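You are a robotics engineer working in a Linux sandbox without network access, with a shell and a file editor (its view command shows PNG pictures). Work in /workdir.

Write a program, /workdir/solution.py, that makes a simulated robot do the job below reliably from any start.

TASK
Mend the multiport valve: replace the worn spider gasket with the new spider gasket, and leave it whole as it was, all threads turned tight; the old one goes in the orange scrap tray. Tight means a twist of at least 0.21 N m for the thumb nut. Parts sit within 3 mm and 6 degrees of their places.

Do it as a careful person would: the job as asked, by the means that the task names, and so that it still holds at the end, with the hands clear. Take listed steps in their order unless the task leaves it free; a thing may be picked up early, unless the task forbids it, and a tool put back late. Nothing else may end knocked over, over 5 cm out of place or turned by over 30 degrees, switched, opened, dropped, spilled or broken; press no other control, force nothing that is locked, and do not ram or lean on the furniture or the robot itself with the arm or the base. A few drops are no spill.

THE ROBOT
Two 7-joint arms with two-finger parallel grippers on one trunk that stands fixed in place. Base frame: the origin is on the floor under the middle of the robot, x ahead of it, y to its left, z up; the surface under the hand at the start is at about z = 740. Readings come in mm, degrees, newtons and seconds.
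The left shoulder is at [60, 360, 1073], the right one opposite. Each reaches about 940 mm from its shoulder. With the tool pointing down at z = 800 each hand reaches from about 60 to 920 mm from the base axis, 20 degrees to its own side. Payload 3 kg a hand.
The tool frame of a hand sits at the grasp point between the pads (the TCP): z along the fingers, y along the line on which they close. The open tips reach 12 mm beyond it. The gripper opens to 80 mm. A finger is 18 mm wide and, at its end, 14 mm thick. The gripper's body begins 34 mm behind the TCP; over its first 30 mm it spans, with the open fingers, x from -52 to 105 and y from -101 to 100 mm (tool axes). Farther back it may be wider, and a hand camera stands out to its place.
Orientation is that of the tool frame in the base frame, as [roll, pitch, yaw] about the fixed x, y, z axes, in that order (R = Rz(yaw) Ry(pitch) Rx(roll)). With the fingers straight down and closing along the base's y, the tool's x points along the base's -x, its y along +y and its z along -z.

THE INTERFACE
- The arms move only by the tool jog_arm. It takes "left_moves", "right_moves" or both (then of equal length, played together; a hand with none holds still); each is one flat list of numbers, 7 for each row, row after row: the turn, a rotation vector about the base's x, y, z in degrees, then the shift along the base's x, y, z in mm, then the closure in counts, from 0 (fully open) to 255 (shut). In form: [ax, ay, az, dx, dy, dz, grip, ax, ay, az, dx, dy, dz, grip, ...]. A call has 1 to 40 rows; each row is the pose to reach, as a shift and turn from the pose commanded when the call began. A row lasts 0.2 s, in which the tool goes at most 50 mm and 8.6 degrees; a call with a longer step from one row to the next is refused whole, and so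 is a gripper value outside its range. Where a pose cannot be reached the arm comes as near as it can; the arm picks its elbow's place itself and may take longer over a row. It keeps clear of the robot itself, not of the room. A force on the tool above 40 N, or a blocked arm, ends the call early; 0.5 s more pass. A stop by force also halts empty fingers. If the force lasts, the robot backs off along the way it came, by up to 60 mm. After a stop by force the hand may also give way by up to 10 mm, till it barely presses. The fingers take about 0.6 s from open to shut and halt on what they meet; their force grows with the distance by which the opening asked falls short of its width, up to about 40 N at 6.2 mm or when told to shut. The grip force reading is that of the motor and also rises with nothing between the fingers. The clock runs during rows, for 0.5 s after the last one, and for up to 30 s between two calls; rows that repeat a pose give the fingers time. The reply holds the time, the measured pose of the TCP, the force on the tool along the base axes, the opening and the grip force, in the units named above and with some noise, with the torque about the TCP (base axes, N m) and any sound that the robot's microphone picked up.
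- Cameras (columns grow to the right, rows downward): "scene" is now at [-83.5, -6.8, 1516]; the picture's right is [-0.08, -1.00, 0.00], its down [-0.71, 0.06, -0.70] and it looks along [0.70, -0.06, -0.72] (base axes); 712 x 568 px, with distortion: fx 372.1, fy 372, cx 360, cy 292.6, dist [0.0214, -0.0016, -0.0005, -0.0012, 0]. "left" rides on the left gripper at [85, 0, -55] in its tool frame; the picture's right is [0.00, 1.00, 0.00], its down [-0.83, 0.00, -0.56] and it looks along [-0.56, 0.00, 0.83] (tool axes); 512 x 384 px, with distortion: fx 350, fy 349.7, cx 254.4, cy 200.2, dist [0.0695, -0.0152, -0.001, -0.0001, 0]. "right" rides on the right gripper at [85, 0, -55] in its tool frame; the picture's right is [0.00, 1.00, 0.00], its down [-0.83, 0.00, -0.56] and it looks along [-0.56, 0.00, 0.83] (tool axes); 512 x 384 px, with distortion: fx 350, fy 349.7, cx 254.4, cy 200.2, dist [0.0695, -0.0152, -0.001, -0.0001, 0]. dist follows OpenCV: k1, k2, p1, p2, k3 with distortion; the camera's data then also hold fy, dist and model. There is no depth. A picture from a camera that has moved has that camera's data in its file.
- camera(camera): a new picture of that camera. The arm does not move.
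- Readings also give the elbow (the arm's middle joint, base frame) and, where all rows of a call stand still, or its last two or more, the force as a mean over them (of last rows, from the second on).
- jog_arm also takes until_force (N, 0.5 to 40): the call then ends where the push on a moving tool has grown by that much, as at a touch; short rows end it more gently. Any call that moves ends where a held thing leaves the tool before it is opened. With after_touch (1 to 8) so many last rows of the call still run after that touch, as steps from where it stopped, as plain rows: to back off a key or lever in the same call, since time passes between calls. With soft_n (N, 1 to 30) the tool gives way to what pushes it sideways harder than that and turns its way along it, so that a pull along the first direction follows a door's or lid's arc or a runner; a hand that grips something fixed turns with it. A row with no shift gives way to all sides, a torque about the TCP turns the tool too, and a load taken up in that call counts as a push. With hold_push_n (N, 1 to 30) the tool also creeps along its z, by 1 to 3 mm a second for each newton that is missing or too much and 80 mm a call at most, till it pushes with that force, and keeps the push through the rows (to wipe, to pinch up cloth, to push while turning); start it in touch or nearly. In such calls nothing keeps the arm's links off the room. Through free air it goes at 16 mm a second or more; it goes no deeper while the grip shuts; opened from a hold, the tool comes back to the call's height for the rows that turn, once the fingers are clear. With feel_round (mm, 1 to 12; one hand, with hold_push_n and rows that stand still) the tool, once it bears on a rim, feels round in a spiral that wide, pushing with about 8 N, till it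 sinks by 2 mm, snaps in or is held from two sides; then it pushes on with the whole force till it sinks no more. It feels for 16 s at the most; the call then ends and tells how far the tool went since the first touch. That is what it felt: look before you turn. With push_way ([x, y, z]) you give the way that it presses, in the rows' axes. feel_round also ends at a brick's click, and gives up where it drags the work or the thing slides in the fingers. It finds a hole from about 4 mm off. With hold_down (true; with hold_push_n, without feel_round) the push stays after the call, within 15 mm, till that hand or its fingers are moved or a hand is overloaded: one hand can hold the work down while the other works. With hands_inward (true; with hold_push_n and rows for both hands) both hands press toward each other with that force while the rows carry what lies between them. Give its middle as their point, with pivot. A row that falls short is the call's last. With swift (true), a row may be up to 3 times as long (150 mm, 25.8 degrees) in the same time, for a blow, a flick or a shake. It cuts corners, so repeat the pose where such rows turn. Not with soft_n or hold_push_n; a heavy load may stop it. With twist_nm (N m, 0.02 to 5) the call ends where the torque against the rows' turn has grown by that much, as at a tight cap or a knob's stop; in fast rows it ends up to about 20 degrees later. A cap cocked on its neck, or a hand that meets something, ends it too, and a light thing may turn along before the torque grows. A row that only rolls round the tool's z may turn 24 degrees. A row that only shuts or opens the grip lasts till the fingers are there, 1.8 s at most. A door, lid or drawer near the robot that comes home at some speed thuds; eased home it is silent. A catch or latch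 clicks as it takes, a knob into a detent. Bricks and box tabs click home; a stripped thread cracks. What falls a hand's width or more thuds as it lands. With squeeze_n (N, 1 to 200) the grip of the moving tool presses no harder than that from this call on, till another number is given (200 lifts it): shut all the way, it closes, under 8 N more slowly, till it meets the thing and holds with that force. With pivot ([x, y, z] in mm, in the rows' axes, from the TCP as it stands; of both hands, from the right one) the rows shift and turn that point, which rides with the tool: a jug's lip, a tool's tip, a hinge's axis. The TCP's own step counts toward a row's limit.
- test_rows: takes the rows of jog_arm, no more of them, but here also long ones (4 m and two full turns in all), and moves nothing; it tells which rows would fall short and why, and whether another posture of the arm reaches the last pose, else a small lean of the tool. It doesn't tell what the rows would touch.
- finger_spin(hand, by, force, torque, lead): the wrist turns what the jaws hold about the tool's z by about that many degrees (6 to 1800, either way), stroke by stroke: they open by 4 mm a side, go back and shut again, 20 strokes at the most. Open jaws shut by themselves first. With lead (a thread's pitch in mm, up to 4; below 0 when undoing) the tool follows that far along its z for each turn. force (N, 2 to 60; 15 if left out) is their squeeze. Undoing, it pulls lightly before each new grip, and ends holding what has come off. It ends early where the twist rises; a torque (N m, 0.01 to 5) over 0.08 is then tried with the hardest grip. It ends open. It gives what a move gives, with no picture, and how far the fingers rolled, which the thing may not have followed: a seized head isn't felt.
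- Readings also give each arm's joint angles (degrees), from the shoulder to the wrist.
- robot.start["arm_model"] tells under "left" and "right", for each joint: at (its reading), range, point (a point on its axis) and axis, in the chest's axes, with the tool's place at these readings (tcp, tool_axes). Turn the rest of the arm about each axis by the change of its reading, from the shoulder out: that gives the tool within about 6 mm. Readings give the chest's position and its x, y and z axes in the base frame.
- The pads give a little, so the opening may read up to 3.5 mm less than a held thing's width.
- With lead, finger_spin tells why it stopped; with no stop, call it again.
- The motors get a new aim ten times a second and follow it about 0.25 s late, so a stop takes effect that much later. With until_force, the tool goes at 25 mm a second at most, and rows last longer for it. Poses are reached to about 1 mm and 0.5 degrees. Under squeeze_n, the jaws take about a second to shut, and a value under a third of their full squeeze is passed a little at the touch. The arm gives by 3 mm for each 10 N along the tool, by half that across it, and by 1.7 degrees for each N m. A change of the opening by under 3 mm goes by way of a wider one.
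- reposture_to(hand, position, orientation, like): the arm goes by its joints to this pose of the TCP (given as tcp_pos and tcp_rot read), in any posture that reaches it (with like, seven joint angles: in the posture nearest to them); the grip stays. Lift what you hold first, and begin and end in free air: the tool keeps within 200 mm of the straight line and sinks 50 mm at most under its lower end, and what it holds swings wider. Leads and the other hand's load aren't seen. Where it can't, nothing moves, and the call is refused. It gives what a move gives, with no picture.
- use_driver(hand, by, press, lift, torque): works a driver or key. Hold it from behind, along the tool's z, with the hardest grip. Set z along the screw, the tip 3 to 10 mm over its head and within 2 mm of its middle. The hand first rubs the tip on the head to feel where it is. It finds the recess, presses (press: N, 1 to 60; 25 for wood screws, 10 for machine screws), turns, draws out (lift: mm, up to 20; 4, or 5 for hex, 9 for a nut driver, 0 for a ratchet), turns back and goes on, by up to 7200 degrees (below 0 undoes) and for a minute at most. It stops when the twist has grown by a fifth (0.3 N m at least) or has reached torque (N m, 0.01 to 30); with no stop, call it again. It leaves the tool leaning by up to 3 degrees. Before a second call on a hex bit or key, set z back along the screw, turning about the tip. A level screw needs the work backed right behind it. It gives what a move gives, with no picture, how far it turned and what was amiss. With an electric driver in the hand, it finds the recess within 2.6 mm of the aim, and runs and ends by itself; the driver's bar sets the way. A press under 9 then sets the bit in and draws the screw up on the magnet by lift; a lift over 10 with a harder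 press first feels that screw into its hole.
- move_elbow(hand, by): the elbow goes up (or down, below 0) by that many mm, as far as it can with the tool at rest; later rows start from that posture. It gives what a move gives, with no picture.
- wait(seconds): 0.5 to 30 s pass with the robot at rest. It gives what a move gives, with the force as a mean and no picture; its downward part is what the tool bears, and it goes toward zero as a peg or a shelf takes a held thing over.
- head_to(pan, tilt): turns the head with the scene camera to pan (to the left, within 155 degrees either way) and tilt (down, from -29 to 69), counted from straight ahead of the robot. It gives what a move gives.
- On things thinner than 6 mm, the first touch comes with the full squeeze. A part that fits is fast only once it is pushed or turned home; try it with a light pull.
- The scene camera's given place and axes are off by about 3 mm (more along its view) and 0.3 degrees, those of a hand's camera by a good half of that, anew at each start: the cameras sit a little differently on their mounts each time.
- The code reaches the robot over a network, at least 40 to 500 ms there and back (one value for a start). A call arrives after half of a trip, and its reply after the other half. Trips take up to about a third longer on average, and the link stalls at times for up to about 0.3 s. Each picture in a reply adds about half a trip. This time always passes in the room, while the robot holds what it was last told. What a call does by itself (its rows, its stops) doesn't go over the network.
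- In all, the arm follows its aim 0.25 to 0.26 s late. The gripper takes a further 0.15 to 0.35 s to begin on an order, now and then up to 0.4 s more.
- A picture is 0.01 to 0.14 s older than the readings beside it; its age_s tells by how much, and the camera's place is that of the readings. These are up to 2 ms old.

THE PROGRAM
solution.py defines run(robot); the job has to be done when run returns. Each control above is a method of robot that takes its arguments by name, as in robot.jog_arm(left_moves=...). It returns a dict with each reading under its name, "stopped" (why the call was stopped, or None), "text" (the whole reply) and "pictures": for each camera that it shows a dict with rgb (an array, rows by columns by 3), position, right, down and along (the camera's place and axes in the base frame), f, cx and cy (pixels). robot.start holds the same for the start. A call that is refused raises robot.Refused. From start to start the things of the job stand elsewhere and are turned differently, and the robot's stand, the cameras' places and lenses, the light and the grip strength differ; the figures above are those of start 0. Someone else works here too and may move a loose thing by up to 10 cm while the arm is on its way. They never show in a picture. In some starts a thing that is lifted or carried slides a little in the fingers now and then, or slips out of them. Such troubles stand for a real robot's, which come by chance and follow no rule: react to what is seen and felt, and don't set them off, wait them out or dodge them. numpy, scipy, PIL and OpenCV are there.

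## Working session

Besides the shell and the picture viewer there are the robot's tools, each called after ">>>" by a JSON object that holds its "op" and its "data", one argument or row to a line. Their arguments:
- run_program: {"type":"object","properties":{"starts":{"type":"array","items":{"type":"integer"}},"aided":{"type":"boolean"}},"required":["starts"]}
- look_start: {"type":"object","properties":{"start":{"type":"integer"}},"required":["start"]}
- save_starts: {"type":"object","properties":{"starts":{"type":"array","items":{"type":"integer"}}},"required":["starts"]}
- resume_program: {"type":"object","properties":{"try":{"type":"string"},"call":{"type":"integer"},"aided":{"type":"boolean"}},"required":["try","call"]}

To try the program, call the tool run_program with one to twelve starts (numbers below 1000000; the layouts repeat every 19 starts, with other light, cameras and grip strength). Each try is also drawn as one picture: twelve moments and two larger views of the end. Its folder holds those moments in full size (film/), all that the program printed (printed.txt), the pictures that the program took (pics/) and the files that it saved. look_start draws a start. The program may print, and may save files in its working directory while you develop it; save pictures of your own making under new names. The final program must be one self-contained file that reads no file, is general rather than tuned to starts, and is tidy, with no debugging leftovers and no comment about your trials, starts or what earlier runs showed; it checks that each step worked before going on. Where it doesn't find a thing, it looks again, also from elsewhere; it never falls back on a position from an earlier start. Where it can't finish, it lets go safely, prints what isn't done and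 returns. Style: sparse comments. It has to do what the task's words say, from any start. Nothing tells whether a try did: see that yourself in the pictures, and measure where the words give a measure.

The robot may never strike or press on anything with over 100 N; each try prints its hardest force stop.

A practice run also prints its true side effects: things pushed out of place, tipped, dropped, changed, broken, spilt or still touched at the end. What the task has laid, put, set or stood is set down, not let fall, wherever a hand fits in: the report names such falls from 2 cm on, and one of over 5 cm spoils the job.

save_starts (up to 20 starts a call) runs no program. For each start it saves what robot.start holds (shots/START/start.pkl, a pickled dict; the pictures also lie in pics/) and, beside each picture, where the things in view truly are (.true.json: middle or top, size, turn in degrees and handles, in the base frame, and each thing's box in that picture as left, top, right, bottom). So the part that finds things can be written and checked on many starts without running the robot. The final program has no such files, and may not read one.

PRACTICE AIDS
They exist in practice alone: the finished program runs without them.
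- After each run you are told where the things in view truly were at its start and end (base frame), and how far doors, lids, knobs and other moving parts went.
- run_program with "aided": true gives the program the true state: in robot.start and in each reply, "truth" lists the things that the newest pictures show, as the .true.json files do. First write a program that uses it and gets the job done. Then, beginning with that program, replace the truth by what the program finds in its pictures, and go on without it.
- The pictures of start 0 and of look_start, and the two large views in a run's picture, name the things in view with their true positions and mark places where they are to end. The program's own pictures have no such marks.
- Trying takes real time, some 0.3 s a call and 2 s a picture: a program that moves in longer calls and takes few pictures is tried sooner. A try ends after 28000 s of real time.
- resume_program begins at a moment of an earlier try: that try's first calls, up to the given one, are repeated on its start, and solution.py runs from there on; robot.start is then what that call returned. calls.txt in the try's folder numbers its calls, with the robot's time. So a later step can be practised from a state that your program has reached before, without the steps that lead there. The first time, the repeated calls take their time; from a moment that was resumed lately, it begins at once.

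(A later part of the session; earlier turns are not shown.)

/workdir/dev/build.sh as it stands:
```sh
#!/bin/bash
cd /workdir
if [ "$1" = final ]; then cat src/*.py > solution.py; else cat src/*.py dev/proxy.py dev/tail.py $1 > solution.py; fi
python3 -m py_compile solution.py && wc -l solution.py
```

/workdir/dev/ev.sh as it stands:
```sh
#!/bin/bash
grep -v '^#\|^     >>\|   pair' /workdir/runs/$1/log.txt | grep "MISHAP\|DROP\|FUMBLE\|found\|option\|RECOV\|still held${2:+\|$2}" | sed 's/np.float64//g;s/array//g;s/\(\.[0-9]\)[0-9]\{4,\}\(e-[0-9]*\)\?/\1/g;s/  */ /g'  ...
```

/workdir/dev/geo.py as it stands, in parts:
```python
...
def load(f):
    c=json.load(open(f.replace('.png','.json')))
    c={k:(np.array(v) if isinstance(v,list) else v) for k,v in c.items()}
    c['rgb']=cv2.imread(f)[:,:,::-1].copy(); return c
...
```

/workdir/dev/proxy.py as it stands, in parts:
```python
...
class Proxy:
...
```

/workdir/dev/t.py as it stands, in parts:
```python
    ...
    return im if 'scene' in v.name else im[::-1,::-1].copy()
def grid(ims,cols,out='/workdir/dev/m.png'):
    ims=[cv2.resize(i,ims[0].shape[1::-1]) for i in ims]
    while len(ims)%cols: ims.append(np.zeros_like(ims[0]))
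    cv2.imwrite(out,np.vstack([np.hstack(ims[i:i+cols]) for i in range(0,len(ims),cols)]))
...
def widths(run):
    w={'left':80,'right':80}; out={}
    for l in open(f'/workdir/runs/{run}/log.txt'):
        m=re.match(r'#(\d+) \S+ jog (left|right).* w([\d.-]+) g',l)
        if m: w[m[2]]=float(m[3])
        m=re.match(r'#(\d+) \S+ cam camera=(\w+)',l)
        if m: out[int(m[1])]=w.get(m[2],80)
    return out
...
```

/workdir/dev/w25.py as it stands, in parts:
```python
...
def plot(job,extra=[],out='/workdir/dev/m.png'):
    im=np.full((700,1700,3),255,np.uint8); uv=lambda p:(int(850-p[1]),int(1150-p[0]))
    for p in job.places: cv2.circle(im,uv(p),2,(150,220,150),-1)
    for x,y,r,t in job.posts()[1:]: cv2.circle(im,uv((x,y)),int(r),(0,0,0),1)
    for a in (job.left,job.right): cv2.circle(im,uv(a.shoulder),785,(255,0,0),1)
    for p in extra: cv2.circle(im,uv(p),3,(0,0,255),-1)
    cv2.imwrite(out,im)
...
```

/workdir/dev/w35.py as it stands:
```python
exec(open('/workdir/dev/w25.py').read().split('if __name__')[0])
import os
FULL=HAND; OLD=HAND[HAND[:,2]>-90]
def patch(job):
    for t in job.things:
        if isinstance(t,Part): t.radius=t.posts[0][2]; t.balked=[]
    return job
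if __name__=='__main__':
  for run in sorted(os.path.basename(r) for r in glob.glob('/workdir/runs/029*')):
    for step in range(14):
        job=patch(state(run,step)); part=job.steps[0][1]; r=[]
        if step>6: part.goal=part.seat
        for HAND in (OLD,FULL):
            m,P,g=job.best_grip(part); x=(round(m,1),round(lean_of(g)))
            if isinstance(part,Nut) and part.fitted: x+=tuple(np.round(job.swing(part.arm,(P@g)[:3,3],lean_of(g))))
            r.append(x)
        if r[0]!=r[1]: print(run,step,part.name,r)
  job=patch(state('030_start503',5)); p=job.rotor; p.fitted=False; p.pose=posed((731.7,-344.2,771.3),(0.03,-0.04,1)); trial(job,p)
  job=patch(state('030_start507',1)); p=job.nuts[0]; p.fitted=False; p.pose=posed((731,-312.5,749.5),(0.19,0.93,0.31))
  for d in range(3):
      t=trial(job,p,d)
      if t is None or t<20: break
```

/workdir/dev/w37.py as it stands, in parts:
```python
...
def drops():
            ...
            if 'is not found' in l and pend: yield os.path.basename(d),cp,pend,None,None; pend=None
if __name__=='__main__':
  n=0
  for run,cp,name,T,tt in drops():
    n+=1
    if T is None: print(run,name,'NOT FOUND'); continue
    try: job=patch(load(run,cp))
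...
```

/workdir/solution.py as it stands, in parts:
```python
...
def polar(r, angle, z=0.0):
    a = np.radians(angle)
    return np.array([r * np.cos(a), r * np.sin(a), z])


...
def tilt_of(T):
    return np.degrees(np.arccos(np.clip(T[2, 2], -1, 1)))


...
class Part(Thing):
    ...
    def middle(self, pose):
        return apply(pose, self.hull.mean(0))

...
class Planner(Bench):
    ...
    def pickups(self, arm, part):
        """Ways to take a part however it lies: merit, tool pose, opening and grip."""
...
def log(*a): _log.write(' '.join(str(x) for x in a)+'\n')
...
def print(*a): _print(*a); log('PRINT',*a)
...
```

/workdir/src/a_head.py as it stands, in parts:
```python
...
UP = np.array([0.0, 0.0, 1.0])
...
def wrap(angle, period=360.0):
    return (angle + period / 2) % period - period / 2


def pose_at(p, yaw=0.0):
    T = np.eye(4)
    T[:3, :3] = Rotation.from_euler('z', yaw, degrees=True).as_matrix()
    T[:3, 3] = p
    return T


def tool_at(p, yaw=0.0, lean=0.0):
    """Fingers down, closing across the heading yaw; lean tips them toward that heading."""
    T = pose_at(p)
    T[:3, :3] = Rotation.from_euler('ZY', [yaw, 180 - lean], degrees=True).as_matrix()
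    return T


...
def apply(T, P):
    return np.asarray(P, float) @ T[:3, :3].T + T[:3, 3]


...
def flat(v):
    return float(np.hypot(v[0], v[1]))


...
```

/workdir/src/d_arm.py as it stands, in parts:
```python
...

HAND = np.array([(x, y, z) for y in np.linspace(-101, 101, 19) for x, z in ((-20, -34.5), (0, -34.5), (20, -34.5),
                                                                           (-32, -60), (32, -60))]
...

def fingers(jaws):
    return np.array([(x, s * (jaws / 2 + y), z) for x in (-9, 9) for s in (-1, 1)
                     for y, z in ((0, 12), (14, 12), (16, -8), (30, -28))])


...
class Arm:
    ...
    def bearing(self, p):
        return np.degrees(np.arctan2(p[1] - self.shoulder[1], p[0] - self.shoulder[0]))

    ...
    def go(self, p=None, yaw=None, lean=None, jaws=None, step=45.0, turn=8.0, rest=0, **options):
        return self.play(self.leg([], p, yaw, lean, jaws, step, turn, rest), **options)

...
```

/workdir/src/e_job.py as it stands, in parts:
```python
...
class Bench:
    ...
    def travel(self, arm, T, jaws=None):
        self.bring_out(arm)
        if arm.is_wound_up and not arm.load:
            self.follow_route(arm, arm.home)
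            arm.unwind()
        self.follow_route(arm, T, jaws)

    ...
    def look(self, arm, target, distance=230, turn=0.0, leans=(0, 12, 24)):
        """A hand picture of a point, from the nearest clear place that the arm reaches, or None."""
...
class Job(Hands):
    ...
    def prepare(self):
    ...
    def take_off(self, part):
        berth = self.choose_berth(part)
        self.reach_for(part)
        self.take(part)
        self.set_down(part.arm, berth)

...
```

```bash
cd /workdir; python3 - <<'E'
s=open('src/d_arm.py').read()
old=s[s.index("HAND = np.array("):s.index("def fingers")]
new='''HAND = np.array([(x, y, -34.5) for x in (-20, 0, 20) for y in np.linspace(-101, 101, 19)]
                + [(x, y, z) for x in (-32, 32) for y in np.linspace(-101, 101, 19) for z in (-60, -78, -96)]
                + [(x, y, z) for x, z in ((-53, -43), (-37, -43), (70, -47), (88, -47), (106, -47))
                   for y in (-14, 0, 14)]
                + [polar(46, a, z) for a in range(0, 360, 30) for z in range(-200, -99, 25)])


'''
open('src/d_arm.py','w').write(s.replace(old,new))
E
cp old/solution_033.py solution.py
cat > dev/w41.py <<'E'
exec(open('/workdir/dev/w37.py').read().split("if __name__=='__main__':\n  n=0")[0])
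for run,cp,name,T,tt in drops():
    inj='FUMBLE' in open(f'/workdir/runs/{run}/log.txt').read() or 'DROP' in open(f'/workdir/runs/{run}/log.txt').read()
    if T is None: print(run,name,'NOT FOUND'); continue
    try: job=patch(load(run,cp))
    except Exception as e: print(run,'noload'); continue
    part=job.steps[0][1]; part.pose=T; part.fitted=False
    k=[sum(1 for _ in zip(range(5),job.pickups(a,part))) for a in (job.left,job.right)]
    print('inj ' if inj else 'REAL',run,cp,job.steps[0][0],name,(part.middle(T)-job.valve[:3,3]).round(),'tilt',round(tilt_of(T)),tt,k,'V',job.valve[:2,3].round())
E
timeout 550 python3 dev/w41.py
```

```text
inj  026_start2 87 take_off thumb nut 3 [ -62. -169.   17.] tilt 1 0 [0, 5] V [ 729. -110.]
inj  026_start2 176 put_on new gasket [ 0.  1. 64.] tilt 0 0 [5, 5] V [ 729. -110.]
inj  026_start2 269 put_on cover [-3. -0. 97.] tilt 0 0 [5, 5] V [ 729. -110.]
inj  026_start2 390 put_on thumb nut 1 [ -39. -377.   13.] tilt 67 74 [0, 5] V [ 729. -110.]
inj  026_start2 390 put_on thumb nut 1 [ -40. -384.   15.] tilt 88 90 [0, 5] V [ 729. -110.]
inj  026_start22 62 take_off thumb nut 2 [ 29. 159.  16.] tilt 0 0 [5, 5] V [ 680. -109.]
inj  026_start22 157 scrap worn gasket [ 19. 333.  23.] tilt 14 15 [5, 5] V [ 680. -109.]
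inj  026_start22 215 put_on new gasket [ 0.  0. 64.] tilt 0 0 [5, 5] V [ 680. -109.]
inj  026_start22 215 put_on new gasket [   6. -157.   41.] tilt 38 38 [0, 5] V [ 680. -109.]
inj  026_start22 480 put_on thumb nut 2 [  5. 136.  17.] tilt 1 0 [5, 5] V [ 680. -109.]
inj  026_start22 594 put_on handle [  4. 326.  16.] tilt 41 90 [0, 0] V [ 680. -109.]
inj  026_start24 26 take_off handle [-56. 589.  12.] tilt 1 0 [5, 0] V [780.  39.]
inj  026_start24 140 take_off thumb nut 3 [ -29. -453.   13.] tilt 73 75 [0, 5] V [780.  39.]
inj  026_start24 140 take_off thumb nut 3 [ -33. -569.   16.] tilt 1 0 [0, 5] V [780.  39.]
inj  026_start24 283 put_on rotor [ 69. 223.  33.] tilt 10 10 [5, 0] V [780.  39.]
inj  026_start24 283 put_on rotor [-1. -1. 91.] tilt 0 0 [5, 5] V [780.  39.]
inj  026_start24 392 put_on cover [-64. 208.   9.] tilt 1 0 [5, 0] V [780.  39.]
inj  026_start24 429 put_on thumb nut 3 [ -50. -138.   18.] tilt 1 0 [5, 5] V [780.  39.]
inj  026_start24 502 put_on thumb nut 2 [-68. 132.  17.] tilt 2 0 [5, 5] V [780.  39.]
inj  026_start32 39 take_off thumb nut 1 [136. -33.  12.] tilt 71 75 [0, 0] V [ 779. -110.]
REAL 027_start114 182 put_on rotor [ 1. -1. 90.] tilt 1 None [5, 5] V [ 681. -111.]
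REAL 027_start114 182 put_on rotor [ 1. -1. 91.] tilt 1 None [5, 5] V [ 681. -111.]
REAL 027_start121 85 take_off thumb nut 2 [ -83. -124.   13.] tilt 73 None [5, 5] V [730.  39.]
REAL 027_start121 255 put_on rotor [ 12. 610.  24.] tilt 0 None [5, 0] V [730.  39.]
REAL 027_start126 147 take_off rotor [ -17. -398.   40.] tilt 16 None [0, 5] V [779. -60.]
REAL 027_start126 332 put_on thumb nut 2 [-21. 203.  12.] tilt 74 None [5, 1] V [779. -60.]
REAL 027_start129 215 put_on thumb nut 3 [  87. -242.   17.] tilt 84 None [0, 0] V [ 729. -110.]
REAL 027_start130 176 put_on rotor [ 1.  1. 91.] tilt 0 None [5, 5] V [ 730. -111.]
REAL 027_start132 64 take_off thumb nut 2 [  7. 144.  18.] tilt 179 None [5, 5] V [680. -61.]
inj  028_start304 109 take_off cover [-57. 190.  10.] tilt 1 0 [5, 5] V [ 679. -110.]
inj  028_start304 167 scrap worn gasket [ 51. 127.  38.] tilt 36 36 [5, 5] V [ 679. -110.]
inj  028_start304 226 put_on new gasket [ -21. -385.   24.] tilt 0 0 [0, 5] V [ 679. -110.]
inj  028_start304 226 put_on new gasket [ -21. -385.   24.] tilt 0 0 [0, 5] V [ 679. -110.]
inj  028_start304 309 put_on cover [-4.  1. 98.] tilt 0 0 [5, 5] V [ 679. -110.]
inj  028_start304 389 put_on thumb nut 2 [ 59. 197.  17.] tilt 1 0 [5, 5] V [ 679. -110.]
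inj  028_start304 495 put_on handle [-38.   0. 140.] tilt 31 32 [5, 5] V [ 679. -110.]
inj  028_start305 41 take_off thumb nut 1 [140. 239.  12.] tilt 76 74 [5, 0] V [680. -60.]
inj  028_start305 149 take_off thumb nut 3 [  26. -174.   16.] tilt 2 0 [0, 5] V [680. -60.]
inj  028_start305 191 take_off cover [  54. -584.    9.] tilt 0 0 [0, 5] V [680. -60.]
inj  028_start305 251 put_on new gasket [   6. -383.   24.] tilt 0 0 [0, 5] V [680. -60.]
inj  028_start305 316 put_on cover [  20. -208.   25.] tilt 8 8 [0, 5] V [680. -60.]
inj  028_start306 27 take_off handle [-63. 206.  12.] tilt 0 0 [5, 5] V [ 731. -110.]
inj  028_start306 208 scrap worn gasket [ 12. 143.  40.] tilt 37 37 [3, 3] V [ 731. -110.]
inj  028_start308 86 take_off thumb nut 2 [-15. 154.  18.] tilt 1 0 [5, 5] V [ 780. -111.]
inj  028_start308 129 take_off thumb nut 3 [-52. -75. 120.] tilt 2 0 [5, 5] V [ 780. -111.]
inj  028_start308 129 take_off thumb nut 3 [ -89. -140.   16.] tilt 89 90 [2, 5] V [ 780. -111.]
inj  028_start308 226 take_off cover [-2. -0. 97.] tilt 0 0 [5, 5] V [ 780. -111.]
028_start308 cover NOT FOUND
inj  028_start309 145 take_off cover [-14. 164.  45.] tilt 30 30 [5, 0] V [779.  40.]
inj  028_start309 145 take_off cover [-70. 204.  10.] tilt 1 0 [5, 3] V [779.  40.]
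inj  028_start309 330 put_on thumb nut 3 [ -42. -414.   18.] tilt 1 0 [0, 5] V [779.  40.]
inj  028_start309 431 put_on thumb nut 1 [ 136. -362.   14.] tilt 73 74 [0, 5] V [779.  40.]
inj  028_start309 431 put_on thumb nut 1 [-122. -217.   14.] tilt 73 74 [5, 5] V [779.  40.]
inj  028_start309 627 put_on handle [-27. 147.  12.] tilt 1 0 [5, 0] V [779.  40.]
inj  028_start310 90 take_off thumb nut 3 [  34. -174.   18.] tilt 2 0 [5, 5] V [680.  40.]
inj  028_start310 90 take_off thumb nut 3 [  33. -173.   18.] tilt 2 0 [5, 5] V [680.  40.]
inj  028_start310 155 take_off cover [ 58. 567.  20.] tilt 9 9 [5, 0] V [680.  40.]
inj  028_start310 207 take_off rotor [ 0.  1. 90.] tilt 0 0 [5, 5] V [680.  40.]
inj  028_start311 133 take_off thumb nut 3 [ 117. -119.   14.] tilt 73 75 [0, 0] V [730.  40.]
inj  028_start312 162 put_on new gasket [ 0.  0. 63.] tilt 0 0 [5, 5] V [681. -10.]
inj  028_start312 162 put_on new gasket [ 1.  0. 63.] tilt 1 0 [5, 5] V [681. -10.]
inj  028_start316 27 take_off handle [-118.  164.   13.] tilt 3 0 [5, 5] V [779. -60.]
inj  028_start316 61 take_off thumb nut 1 [-101. -162.   17.] tilt 2 0 [5, 5] V [779. -60.]
inj  028_start317 27 take_off handle [-101. -356.   13.] tilt 1 0 [0, 5] V [ 781. -111.]
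inj  028_start317 106 take_off thumb nut 2 [ 17. 216.  18.] tilt 170 180 [5, 2] V [ 781. -111.]
inj  028_start317 254 take_off thumb nut 3 [-99. 142.  17.] tilt 1 0 [5, 5] V [ 781. -111.]
inj  028_start317 475 put_on thumb nut 1 [-115.   63.   15.] tilt 74 75 [5, 5] V [ 781. -111.]
028_start318 thumb nut 2 NOT FOUND
inj  028_start319 63 take_off thumb nut 2 [-53. 224.  12.] tilt 74 75 [5, 5] V [ 729. -110.]
inj  028_start319 231 put_on cover [ -33. -507.    9.] tilt 0 0 [0, 5] V [ 729. -110.]
inj  028_start319 264 put_on thumb nut 3 [   8. -143.   13.] tilt 74 75 [0, 4] V [ 729. -110.]
inj  028_start319 394 put_on thumb nut 1 [  39. -534.   18.] tilt 180 180 [0, 5] V [ 729. -110.]
inj  028_start319 394 put_on thumb nut 1 [ -25. -604.   13.] tilt 73 74 [0, 5] V [ 729. -110.]
inj  028_start319 394 put_on thumb nut 1 [  56. -194.   17.] tilt 1 0 [0, 5] V [ 729. -110.]
inj  028_start319 540 put_on handle [-116. -223.   12.] tilt 1 0 [0, 5] V [ 729. -110.]
inj  028_start319 540 put_on handle [-118. -204.   12.] tilt 3 0 [0, 5] V [ 729. -110.]
inj  030_start494 78 take_off thumb nut 3 [ -51. -155.   40.] tilt 2 1 [5, 5] V [ 680. -109.]
inj  030_start494 78 take_off thumb nut 3 [  99. -279.   17.] tilt 1 0 [0, 5] V [ 680. -109.]
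inj  030_start494 154 take_off rotor [  29. -261.   37.] tilt 13 13 [0, 5] V [ 680. -109.]
inj  030_start494 154 take_off rotor [ -49. -477.   41.] tilt 17 18 [0, 5] V [ 680. -109.]
inj  030_start494 404 put_on thumb nut 1 [  84. -288.   15.] tilt 91 90 [0, 5] V [ 680. -109.]
inj  030_start494 404 put_on thumb nut 1 [  48. -513.   13.] tilt 72 74 [0, 5] V [ 680. -109.]
030_start497 handle NOT FOUND
inj  030_start498 145 scrap worn gasket [-2.  1. 65.] tilt 0 0 [5, 5] V [ 780. -111.]
inj  030_start498 312 put_on thumb nut 1 [-140.  126.   18.] tilt 179 180 [5, 5] V [ 780. -111.]
inj  030_start498 312 put_on thumb nut 1 [ -24. -503.   14.] tilt 72 74 [0, 5] V [ 780. -111.]
inj  030_start499 26 take_off handle [-65. 676.  14.] tilt 2 0 [5, 0] V [780.  39.]
inj  030_start499 55 take_off thumb nut 1 [ 13. -60. 126.] tilt 1 0 [5, 5] V [780.  39.]
inj  030_start499 224 put_on new gasket [ 0.  1. 63.] tilt 1 0 [5, 5] V [780.  39.]
inj  030_start499 266 put_on rotor [ 1. -0. 91.] tilt 1 0 [5, 5] V [780.  39.]
inj  030_start499 306 put_on cover [-2.  1. 98.] tilt 0 0 [5, 5] V [780.  39.]
inj  030_start501 101 take_off thumb nut 3 [ -12. -162.   16.] tilt 1 0 [0, 5] V [730.  40.]
inj  030_start501 101 take_off thumb nut 3 [  11. -180.   16.] tilt 1 0 [5, 5] V [730.  40.]
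inj  030_start501 175 take_off cover [ 41. 146.  48.] tilt 33 33 [5, 0] V [730.  40.]
inj  030_start501 222 take_off rotor [ 38. 438.  40.] tilt 12 12 [5, 0] V [730.  40.]
inj  030_start501 291 put_on new gasket [  -6. -212.   33.] tilt 29 29 [0, 5] V [730.  40.]
inj  030_start501 291 put_on new gasket [ -38. -589.    3.] tilt 1 0 [0, 5] V [730.  40.]
030_start501 cover NOT FOUND
inj  030_start503 58 take_off thumb nut 2 [-44. 155.  15.] tilt 72 74 [5, 5] V [ 730. -110.]
inj  030_start503 58 take_off thumb nut 2 [-20. 177.  17.] tilt 1 0 [5, 5] V [ 730. -110.]
inj  030_start503 163 take_off rotor [   3. -235.   55.] tilt 3 4 [0, 5] V [ 730. -110.]
inj  030_start503 163 take_off rotor [   1. -238.   55.] tilt 3 4 [0, 5] V [ 730. -110.]
030_start504 cover NOT FOUND
inj  030_start505 27 take_off handle [ -13. -228.   12.] tilt 1 0 [1, 5] V [679. -60.]
inj  030_start505 27 take_off handle [  41. -610.   12.] tilt 6 0 [0, 5] V [679. -60.]
inj  030_start505 104 take_off thumb nut 1 [  97. -142.   17.] tilt 1 0 [0, 5] V [679. -60.]
inj  030_start505 195 take_off rotor [-0. -0. 91.] tilt 0 0 [5, 5] V [679. -60.]
inj  030_start505 224 scrap worn gasket [ 1.  1. 64.] tilt 1 0 [5, 5] V [679. -60.]
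inj  030_start505 305 put_on cover [-3. -0. 98.] tilt 0 0 [5, 5] V [679. -60.]
inj  030_start505 305 put_on cover [-3. -0. 97.] tilt 0 0 [5, 5] V [679. -60.]
inj  030_start505 366 put_on thumb nut 3 [ -51. -253.    0.] tilt 42 180 [0, 4] V [679. -60.]
inj  030_start505 366 put_on thumb nut 3 [ -44. -254.   15.] tilt 179 180 [0, 5] V [679. -60.]
inj  030_start506 27 take_off handle [-100. -107.    8.] tilt 17 90 [0, 4] V [781. -60.]
inj  030_start506 27 take_off handle [ -98. -111.    9.] tilt 7 180 [5, 5] V [781. -60.]
inj  030_start506 293 take_off thumb nut 3 [ -14. -374.   18.] tilt 179 180 [0, 5] V [781. -60.]
inj  030_start506 293 take_off thumb nut 3 [ -55. -587.   13.] tilt 70 75 [0, 5] V [781. -60.]
inj  030_start506 474 take_off cover [  20. -147.   57.] tilt 29 29 [0, 5] V [781. -60.]
inj  030_start506 474 take_off cover [  28. -488.   22.] tilt 7 7 [0, 5] V [781. -60.]
inj  030_start506 474 take_off cover [  22. -486.   22.] tilt 10 10 [0, 5] V [781. -60.]
inj  030_start507 39 take_off thumb nut 1 [-31. 217.  13.] tilt 73 74 [5, 5] V [ 779. -111.]
inj  030_start507 39 take_off thumb nut 1 [ -82. -248.   20.] tilt 178 180 [0, 5] V [ 779. -111.]
inj  030_start510 27 take_off handle [  68. -181.   12.] tilt 2 0 [0, 5] V [ 730. -110.]
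inj  030_start510 322 put_on thumb nut 1 [ 92.   0. 120.] tilt 1 0 [5, 5] V [ 730. -110.]
inj  030_start512 166 put_on rotor [ 138. -430.   24.] tilt 0 0 [0, 5] V [679. -60.]
inj  030_start512 166 put_on rotor [ 1. -1. 91.] tilt 0 0 [5, 5] V [679. -60.]
REAL 032_start612 161 put_on new gasket [  10. -199.   21.] tilt 16 None [0, 5] V [ 780. -111.]
REAL 032_start612 161 put_on new gasket [   3. -194.   10.] tilt 1 None [0, 5] V [ 780. -111.]
REAL 032_start614 79 take_off thumb nut 3 [-146. -154.   14.] tilt 71 None [5, 5] V [680.  40.]
REAL 032_start614 348 put_on handle [ 25. 127.   9.] tilt 10 None [0, 0] V [680.  40.]
```

```bash
cd /workdir; for r in 028_start306 030_start497 028_start318 027_start129 032_start612; do echo "=== $r"; dev/ev.sh $r 'PRINT' | head -24; done; cat dev/x6.py
```

```text
=== 028_start306
** FUMBLE handle row 2 of 5 at [690.02 70.72 784.87] {'until_force': 6}
!! MISHAP in set_down the handle has slipped out
PRINT Trouble: the handle has slipped out.
-- found handle [694.34 71.66 740.39] yaw -42.2 tilt 0.3 axis [ 0. -0. 1.] | est-true [0.71 0.79 0.58] dyaw -0.2 true [667.0, 95.0, 752.0] yaw -42.0 tilt 0
** FUMBLE handle row 3 of 4 at [694.09 71.58 774.9 ] {'until_force': 15}
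** still held
** FUMBLE thumb nut 2 row 9 of 14 at [750.86 121.01 755.48] {'until_force': 3.5}
** still held
** FUMBLE cover row 2 of 14 at [ 731.73 -350.55 789.65] {'until_force': 3.5}
** still held
!! MISHAP in set_down the cover has not come down where it should
PRINT Trouble: the cover has not come down where it should.
-- option right (15, (([ 703.62, -692.27, 781.92]), (-30.0), (0.1)), False)
-- found cover [ 703.13 -691.5 740.31] yaw -30.2 tilt 0.1 axis [0. 0. 1.] | est-true [0.99 0.5 0.81] dyaw -0.2 true [716.0, -700.0, 763.0] yaw -30.0 tilt 0
** FUMBLE worn gasket row 10 of 30 at [714.21 89.22 840. ] {}
!! MISHAP in set_down the worn gasket has slipped out
PRINT Trouble: the worn gasket has slipped out.
-- found worn gasket [742.11 31.1 777.96] yaw 147.1 tilt 36.8 axis [0.32 0.51 0.8 ] | est-true [-0.78 -0.12 1.76] dyaw -6.9 true [744.0, 33.0, 779.0] yaw 10.0 tilt 37
-- option left (-61, (([724.52, 22.31, 806.14]), (-97.1), (5.4)), (-30.0))
!! MISHAP in rescue the fingers have landed on something at the worn gasket
PRINT Trouble: the fingers have landed on something at the worn gasket.
-- found worn gasket [749.43 25.35 777.44] yaw 138.0 tilt 36.8 axis [0.34 0.49 0.8 ] | est-true [-0.38 0.08 1.24] dyaw -7.0 true [751.0, 27.0, 779.0] yaw 1.0 tilt 37
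-- option left (-68, (([729.69, 19.59, 804.96]), (-104.1), (-10.9)), (-45.0))
!! MISHAP in rescue the fingers have missed the worn gasket
=== 030_start497
** FUMBLE handle row 0 of 30 at [ 684.3 -133.97 928. ] {}
!! MISHAP in set_down the handle has slipped out
PRINT Trouble: the handle has slipped out.
!! MISHAP in find the handle is not found
PRINT Stopped: the handle is not found. Not done: take off the handle, take off the thumb nut 1, take off the thumb nut 2, take off the thumb nut 3, take off the cover, take off the rotor, s
=== 028_start318
** FUMBLE thumb nut 1 row 13 of 14 at [ 831.08 -399.59 771.54] {'until_force': 3.5}
** still held
!! MISHAP in set_down the thumb nut 2 has slipped out
PRINT Trouble: the thumb nut 2 has slipped out.
!! MISHAP in find the thumb nut 2 is not found
PRINT Stopped: the thumb nut 2 is not found. Not done: take off the thumb nut 2, take off the thumb nut 3, take off the cover, take off the rotor, scrap the worn gasket, put on the new gaske
=== 027_start129
-- found new gasket [ 728.12 -109.44 800.62] yaw 0.0 tilt 0.5 axis [-0.01 -0. 1. ] 
!! MISHAP in seat the thumb nut 3 has slipped out
PRINT Trouble: the thumb nut 3 has slipped out.
-- found thumb nut 3 [ 811.71 -368.66 755.11] yaw 65.7 tilt 84.4 axis [0.24 0.97 0.1 ] 
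-- option right None
-- option left None
!! MISHAP in rescue the hands cannot get at the thumb nut 3
PRINT Trouble: the hands cannot get at the thumb nut 3.
-- found thumb nut 3 [ 812.28 -368.68 753.93] yaw 74.0 tilt 84.0 axis [0.23 0.97 0.1 ] 
-- option right None
-- option left None
!! MISHAP in rescue the hands cannot get at the thumb nut 3
PRINT Trouble: the hands cannot get at the thumb nut 3.
-- found thumb nut 3 [ 811.99 -368.68 753.7 ] yaw 74.5 tilt 83.4 axis [0.23 0.97 0.11] 
-- option right None
-- option left None
!! MISHAP in rescue the hands cannot get at the thumb nut 3
PRINT Trouble: the hands cannot get at the thumb nut 3.
-- found thumb nut 3 [ 812.78 -368.91 752.92] yaw 76.2 tilt 82.5 axis [0.21 0.97 0.13] 
-- option right None
-- option left None
!! MISHAP in rescue the hands cannot get at the thumb nut 3
PRINT Trouble: the hands cannot get at the thumb nut 3.
-- found thumb nut 3 [ 812.07 -368.64 753.94] yaw 75.3 tilt 83.6 axis [0.23 0.97 0.11] 
=== 032_start612
!! MISHAP in seat the new gasket has slipped out
PRINT Trouble: the new gasket has slipped out.
-- found new gasket [ 790.41 -310.69 757.97] yaw -147.1 tilt 16.6 axis [-0.18 0.22 0.96] 
-- option right (-6, (([ 761.46, -325.48, 769.07]), (32.8), (1.7)), (26, (7.0)))
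-- option right None
-- found new gasket [ 789.91 -310.72 757.76] yaw -147.5 tilt 16.5 axis [-0.18 0.22 0.96] 
-- option right (-3, (([ 760.86, -325.39, 768.77]), (32.5), (1.8)), (26, (7.0)))
-- option right None
-- found new gasket [ 789.42 -309.03 757.22] yaw -148.1 tilt 15.9 axis [-0.06 0.27 0.96] 
-- option right (-4, (([ 761.22, -321.93, 771.99]), (31.9), (-5.2)), (26, (7.0)))
-- option right None
-- found new gasket [ 784.83 -306.32 746.35] yaw -150.1 tilt 5.6 axis [0.02 0.1 1. ] 
-- option right (-2, (([ 757.32, -320.91, 760.88]), (29.8), (-3.7)), (26, (7.0)))
-- option right None
-- found new gasket [ 784.31 -305.21 746.45] yaw -149.4 tilt 5.7 axis [0.02 0.1 1. ] 
-- option right (-5, (([ 756.99, -320.1 , 761.01]), (30.5), (-3.8)), (26, (7.0)))
-- option right None
!! MISHAP in rescue the new gasket cannot be stood up
PRINT Trouble: the new gasket cannot be stood up.
-- found new gasket [ 784.48 -305.44 746.34] yaw -149.2 tilt 5.7 axis [0.02 0.1 1. ] 
-- option right (-2, (([ 757.23, -320.44, 760.91]), (30.7), (-3.8)), (26, (7.0)))
-- option right None
-- found new gasket [ 784.64 -304.63 746.28] yaw -148.2 tilt 5.4 axis [0.02 0.09 1. ] 
-- option right (-4, (([ 757.66, -320.17, 760.81]), (31.7), (-3.7)), (26, (7.0)))

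def run(robot):
    arm=Arm(robot,'right')
    def rep(tag): _print(tag,arm.reading('tcp_pos'),arm.reading('tcp_rot'),arm.reading('joint angles'),'elbow',arm.reading('elbow'),'t',arm.reply['time'],[l for l in arm.reply['text'].split('\n') if l and not l.startswith(('left_','right_','time','chest','head','stops'))])
    def go(p,yaw,lean): arm.go(np.array(p,float),yaw,lean); rep('go')
    rep('start')
    def spoil():
        go((310,-540,1020),0,0); go((725,-218,980),40,0); go((707,-222,1030),192,-30); go((624,-186,980),17,0); go((750,-199,980),157,0)
        go((876,-223,1030),190,-30); go((700,-223,1030),192,-30); go((620,-223,1030),194,-30); go((537,-224,1028),196,-30); go((626,-188,1028),17,0); go((736,-330,980),3,0)
    spoil()
    for by in (100,200):
        try: arm.reply=robot.move_elbow(hand='right',by=by); arm.sync(); rep('elbow')
        except robot.Refused as e: _print('refused',e)
    go((700,-300,980),3,0); go((310,-540,1020),0,0); go((736,-330,980),3,0)
    spoil(); go((662,-140,1030),200,-30); go((736,-330,980),3,0)
    go((310,-540,1020),0,0); go((736,-330,980),3,0)
    spoil(); go((662,-140,1030),200,-30); go((736,-330,1030),3,0)
    try:
        arm.reply=robot.reposture_to(hand='right',position=list(arm.reading('tcp_pos')),orientation=list(arm.reading('tcp_rot')),like=[0,25,0,100,0,60,0]); arm.sync(); rep('reposture')
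    except robot.Refused as e: _print('refused',e)
    go((700,-300,980),3,0)
```

```bash
cd /workdir; cat > dev/w42.py <<'E'
exec(open('/workdir/dev/w37.py').read().split("if __name__=='__main__':\n  n=0")[0])
CASES=[('026_start22',594),('026_start32',39),('027_start129',215),('028_start311',133),('032_start614',348),('028_start306',208)]
def cases():
    for run,cp,name,T,tt in drops():
        if (run,cp) in CASES:
            job=patch(load(run,cp)); part=job.steps[0][1]; part.pose=T; part.fitted=False
            yield run,job,part
if __name__=='__main__':
    ims=[]
    for run,job,part in cases():
        plot(job,apply(part.pose,part.hull)); im=cv2.imread('/workdir/dev/m.png')[100:650,250:1450]
        ims.append(cv2.putText(im.copy(),run,(10,30),0,1,(0,0,0),2))
    cv2.imwrite('/workdir/dev/m.png',cv2.resize(np.vstack([np.hstack(ims[i:i+2]) for i in (0,2,4)]),None,fx=.8,fy=.8,interpolation=cv2.INTER_AREA))
E
python3 dev/w42.py && echo ok
```

```text
ok
```

View /workdir/dev/m.png

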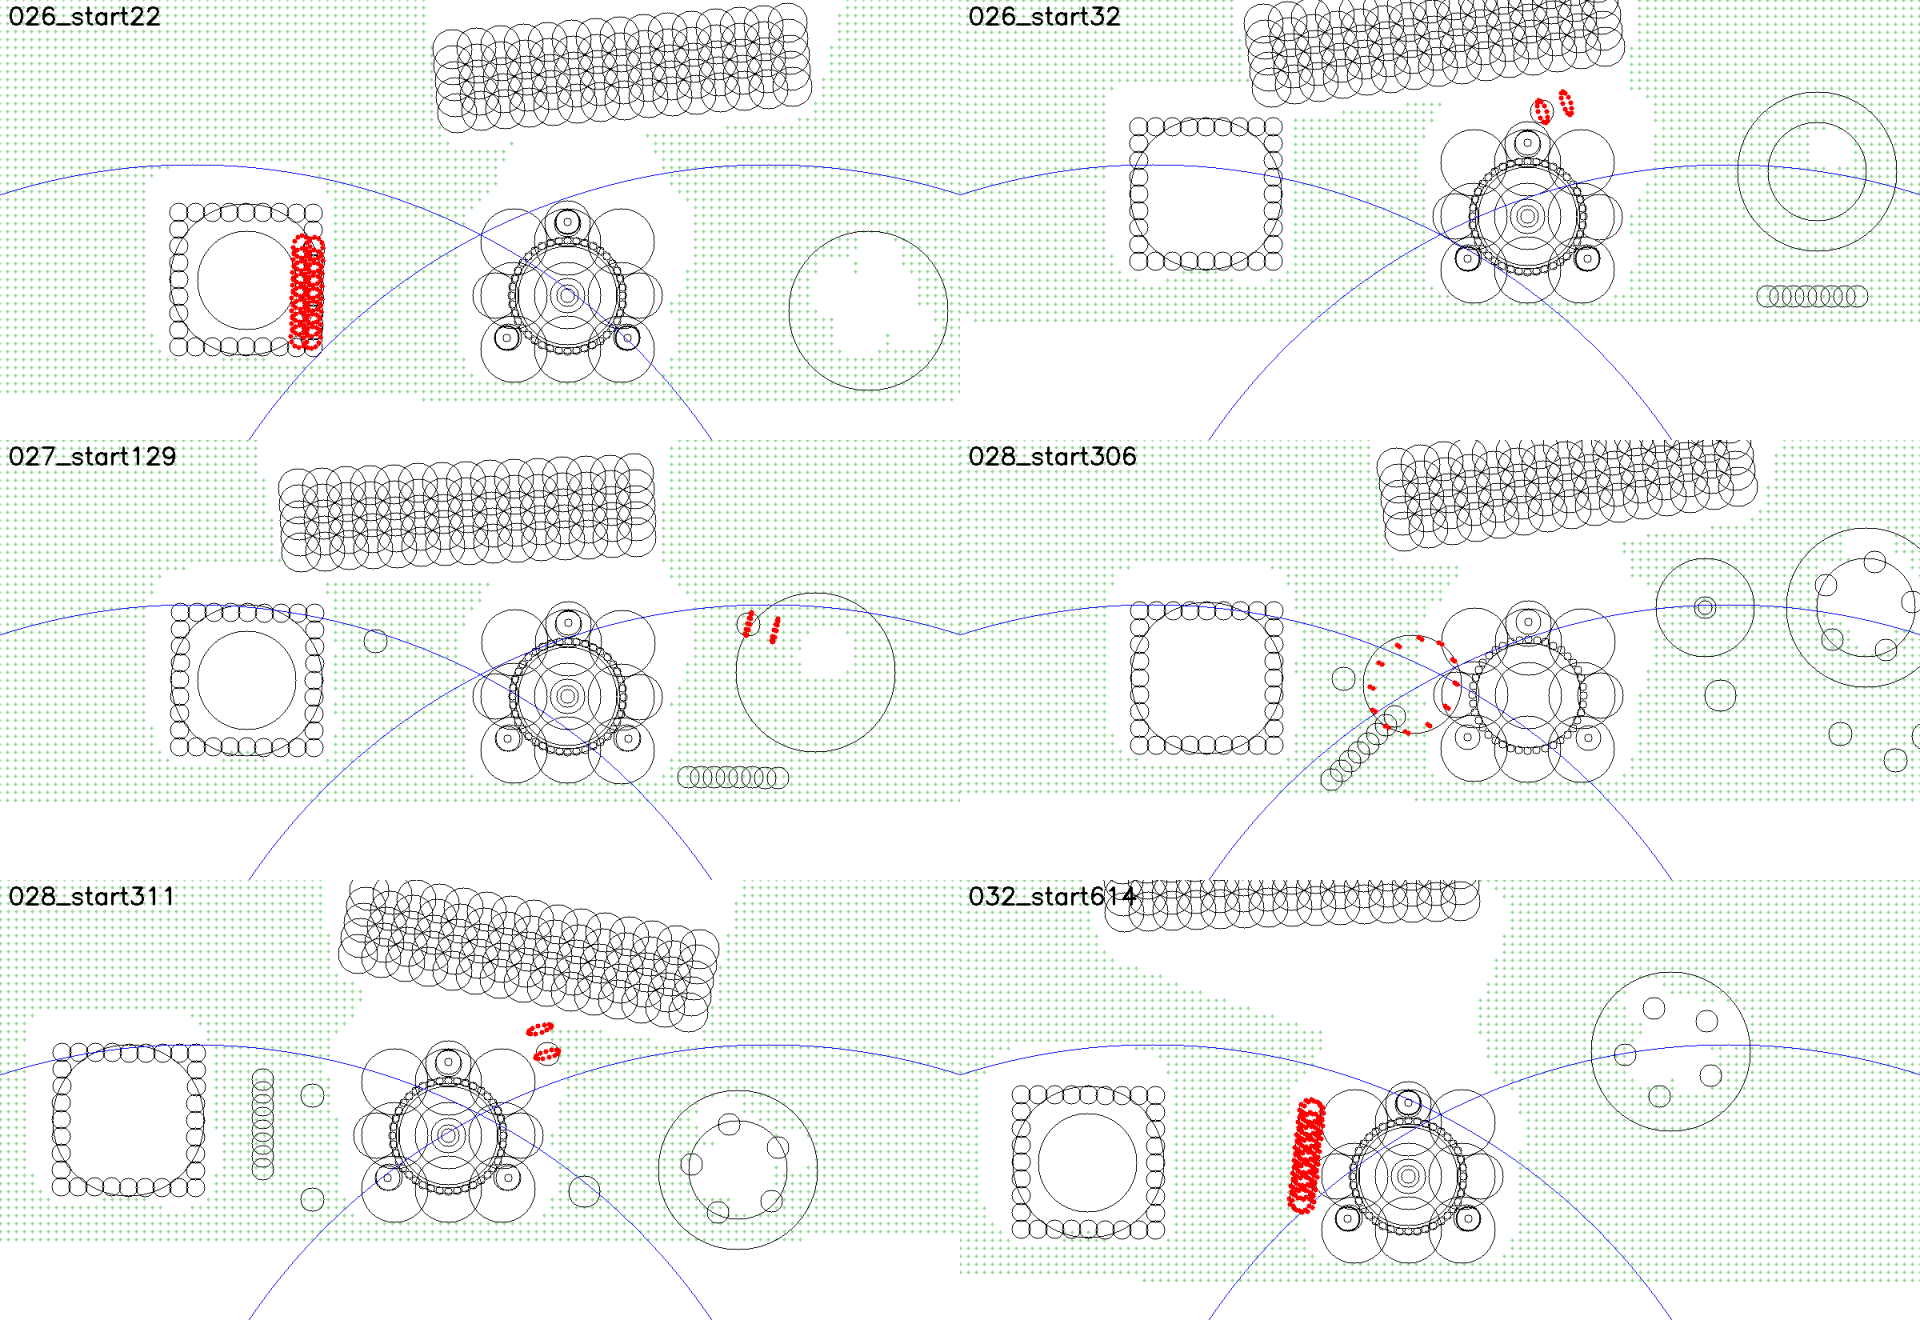

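```bash
cd /workdir; cat > dev/x7.py <<'E'

def run(robot):
    robot=Proxy(robot); _robot.append(robot); job=Job(robot); job.prepare(); h=job.handle; job.take_off(h); arm=h.arm
    def views():
        floor=np.append(h.middle(h.pose)[:2],job.table)
        job.look(arm,floor,380,0 if flat(floor-arm.shoulder)<620 else 180,(-30,-40)); job.look(arm,h.middle(h.pose),210,0)
        o=[o for o in robot.truth if 'handle' in o['name']]; log('TRUTH',o); return o[0]
    o=views(); axis=h.pose[:3,0].copy(); axis[2]=0; axis/=np.linalg.norm(axis)
    for sgn,edge,push in ((1,0,6),(1,0,6),(1,4,6),(1,4,6),(-1,4,4),(-1,4,4),(-1,7,6),(-1,7,6),(1,-14,4)):
        if o['tilt']<20:
            axis=polar(1,o['yaw']+90)
        hub=np.array(o['centre'])+36*axis; way=np.cross(UP,axis)*sgn
        h.pose=pose_at((*hub[:2],job.table),np.degrees(np.arctan2(axis[1],axis[0])))
        p=np.append(hub[:2],job.table+28+12)+way*(9+edge)
        yaw=np.degrees(np.arctan2(way[1],way[0])); yaw=arm.bearing(p)+wrap(yaw-arm.bearing(p),180)
        job.travel(arm,tool_at(p+UP*12,yaw),0)
        arm.go(p-UP*12,step=2,until_force=3); log('ROLL',sgn,edge,push,'touch',arm.p[2]-job.table-12)
        for k in range(4): arm.go(arm.p+way*9,step=2,hold_push_n=push)
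        arm.go(arm.p+UP*30); o=views()
E
dev/build.sh dev/x7.py
```

```text
1641 solution.py
```

>>> {"op": "run_program", "data": {
  "starts": [711,709],
  "aided": true
}}

```text
start 711: the program crashed; ended at 79 s after 34 calls; force stops 0; side effects: none; picture: runs/035_start711/film.png
truly, at the start (base frame, mm): new spider gasket middle [737.0, -301.0, 763.0], turned -76.0 degrees; valve cover middle [696.0, -10.0, 851.0], turned -90.0 degrees; valve handle middle [644.0, -10.0, 887.0], turned -90.0 degrees; thumb nut middle [772.0, -10.0, 853.0], turned -90.0 degrees; thumb nut middle [627.0, 65.0, 853.0], turned -90.0 degrees; thumb nut middle [627.0, -86.0, 853.0], turned -90.0 degrees; scrap top [700.0, 390.0, 744.0], turned -90.0 degrees; orange scrap tray middle [700.0, 390.0, 752.0], turned -90.0 degrees; gasket board middle [736.0, -301.0, 750.0], turned -76.0 degrees
truly, at the end (base frame, mm): new spider gasket middle [737.0, -301.0, 763.0], turned -76.0 degrees; valve rotor middle [680.0, -9.0, 849.0], turned -90.0 degrees; valve cover middle [696.0, -10.0, 851.0], turned -90.0 degrees; valve handle middle [721.0, -660.0, 752.0], turned -95.0 degrees; thumb nut middle [772.0, -10.0, 853.0], turned -90.0 degrees; thumb nut middle [627.0, 65.0, 853.0], turned -90.0 degrees; thumb nut middle [627.0, -86.0, 853.0], turned -90.0 degrees; scrap top [700.0, 390.0, 744.0], turned -90.0 degrees; gasket board middle [736.0, -301.0, 750.0], turned -76.0 degrees
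Traceback (most recent call last):
  File "solution.py", line 1625, in run
    robot=Proxy(robot); _robot.append(robot); job=Job(robot); job.prepare(); h=job.handle; job.take_off(h); arm=h.arm
                                                                                           ~~~~~~~~~~~~^^^
  File "solution.py", line 1556, in g
    try: r=f(self,*a,**k)
           ~^^^^^^^^^^^^^
  File "solution.py", line 1437, in take_off
    self.set_down(part.arm, berth)
    ~~~~~~~~~~~~~^^^^^^^^^^^^^^^^^
  File "solution.py", line 1556, in g
    try: r=f(self,*a,**k)
           ~^^^^^^^^^^^^^
  File "solution.py", line 1223, in set_down
    p, yaw, lean = arm.aim(self.hover(arm, goal, 25))
                           ~~~~~~~~~~^^^^^^^^^^^^^^^
  File "solution.py", line 1214, in hover
    self.travel(arm, pose_at((0, aside * arm.sign, above)) @ goal @ part.grip)
    ~~~~~~~~~~~^^^^^^^^^^^^^^^^^^^^^^^^^^^^^^^^^^^^^^^^^^^^^^^^^^^^^^^^^^^^^^^
  File "solution.py", line 809, in travel
    self.follow_route(arm, T, jaws)
    ~~~~~~~~~~~~~~~~~^^^^^^^^^^^^^^
  File "solution.py", line 816, in follow_route
    if not arm.play(arm.leg(rows, jaws=jaws)):
           ~~~~~~~~^^^^^^^^^^^^^^^^^^^^^^^^^^
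  File "solution.py", line 692, in play
    raise Mishap(f'the {self.unload().name} has slipped out')
<run_path>.Mishap: the handle has slipped out

start 709: the program ran to its end; ended at 344 s after 140 calls; force stops 0; side effects: none; picture: runs/035_start709/film.png
truly, at the start (base frame, mm): new spider gasket middle [837.0, -289.0, 763.0], turned -104.0 degrees; valve cover middle [697.0, 40.0, 851.0], turned -90.0 degrees; valve handle middle [644.0, 40.0, 887.0], turned -90.0 degrees; thumb nut middle [772.0, 40.0, 853.0], turned -90.0 degrees; thumb nut middle [627.0, 115.0, 853.0], turned -90.0 degrees; thumb nut middle [627.0, -36.0, 853.0], turned -90.0 degrees; scrap top [700.0, 440.0, 744.0], turned -90.0 degrees
truly, at the end (base frame, mm): new spider gasket middle [837.0, -289.0, 763.0], turned -104.0 degrees; valve rotor middle [680.0, 40.0, 849.0], turned -90.0 degrees; valve cover middle [697.0, 40.0, 851.0], turned -90.0 degrees; valve handle middle [752.0, 271.0, 752.0], turned 10.0 degrees; thumb nut middle [772.0, 40.0, 853.0], turned -90.0 degrees; thumb nut middle [627.0, 115.0, 853.0], turned -90.0 degrees; thumb nut middle [627.0, -36.0, 853.0], turned -90.0 degrees; scrap top [700.0, 440.0, 744.0], turned -90.0 degrees; orange scrap tray middle [700.0, 440.0, 752.0], turned -90.0 degrees; leaflet middle [987.0, 169.0, 873.0], turned -109.0 degrees
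```

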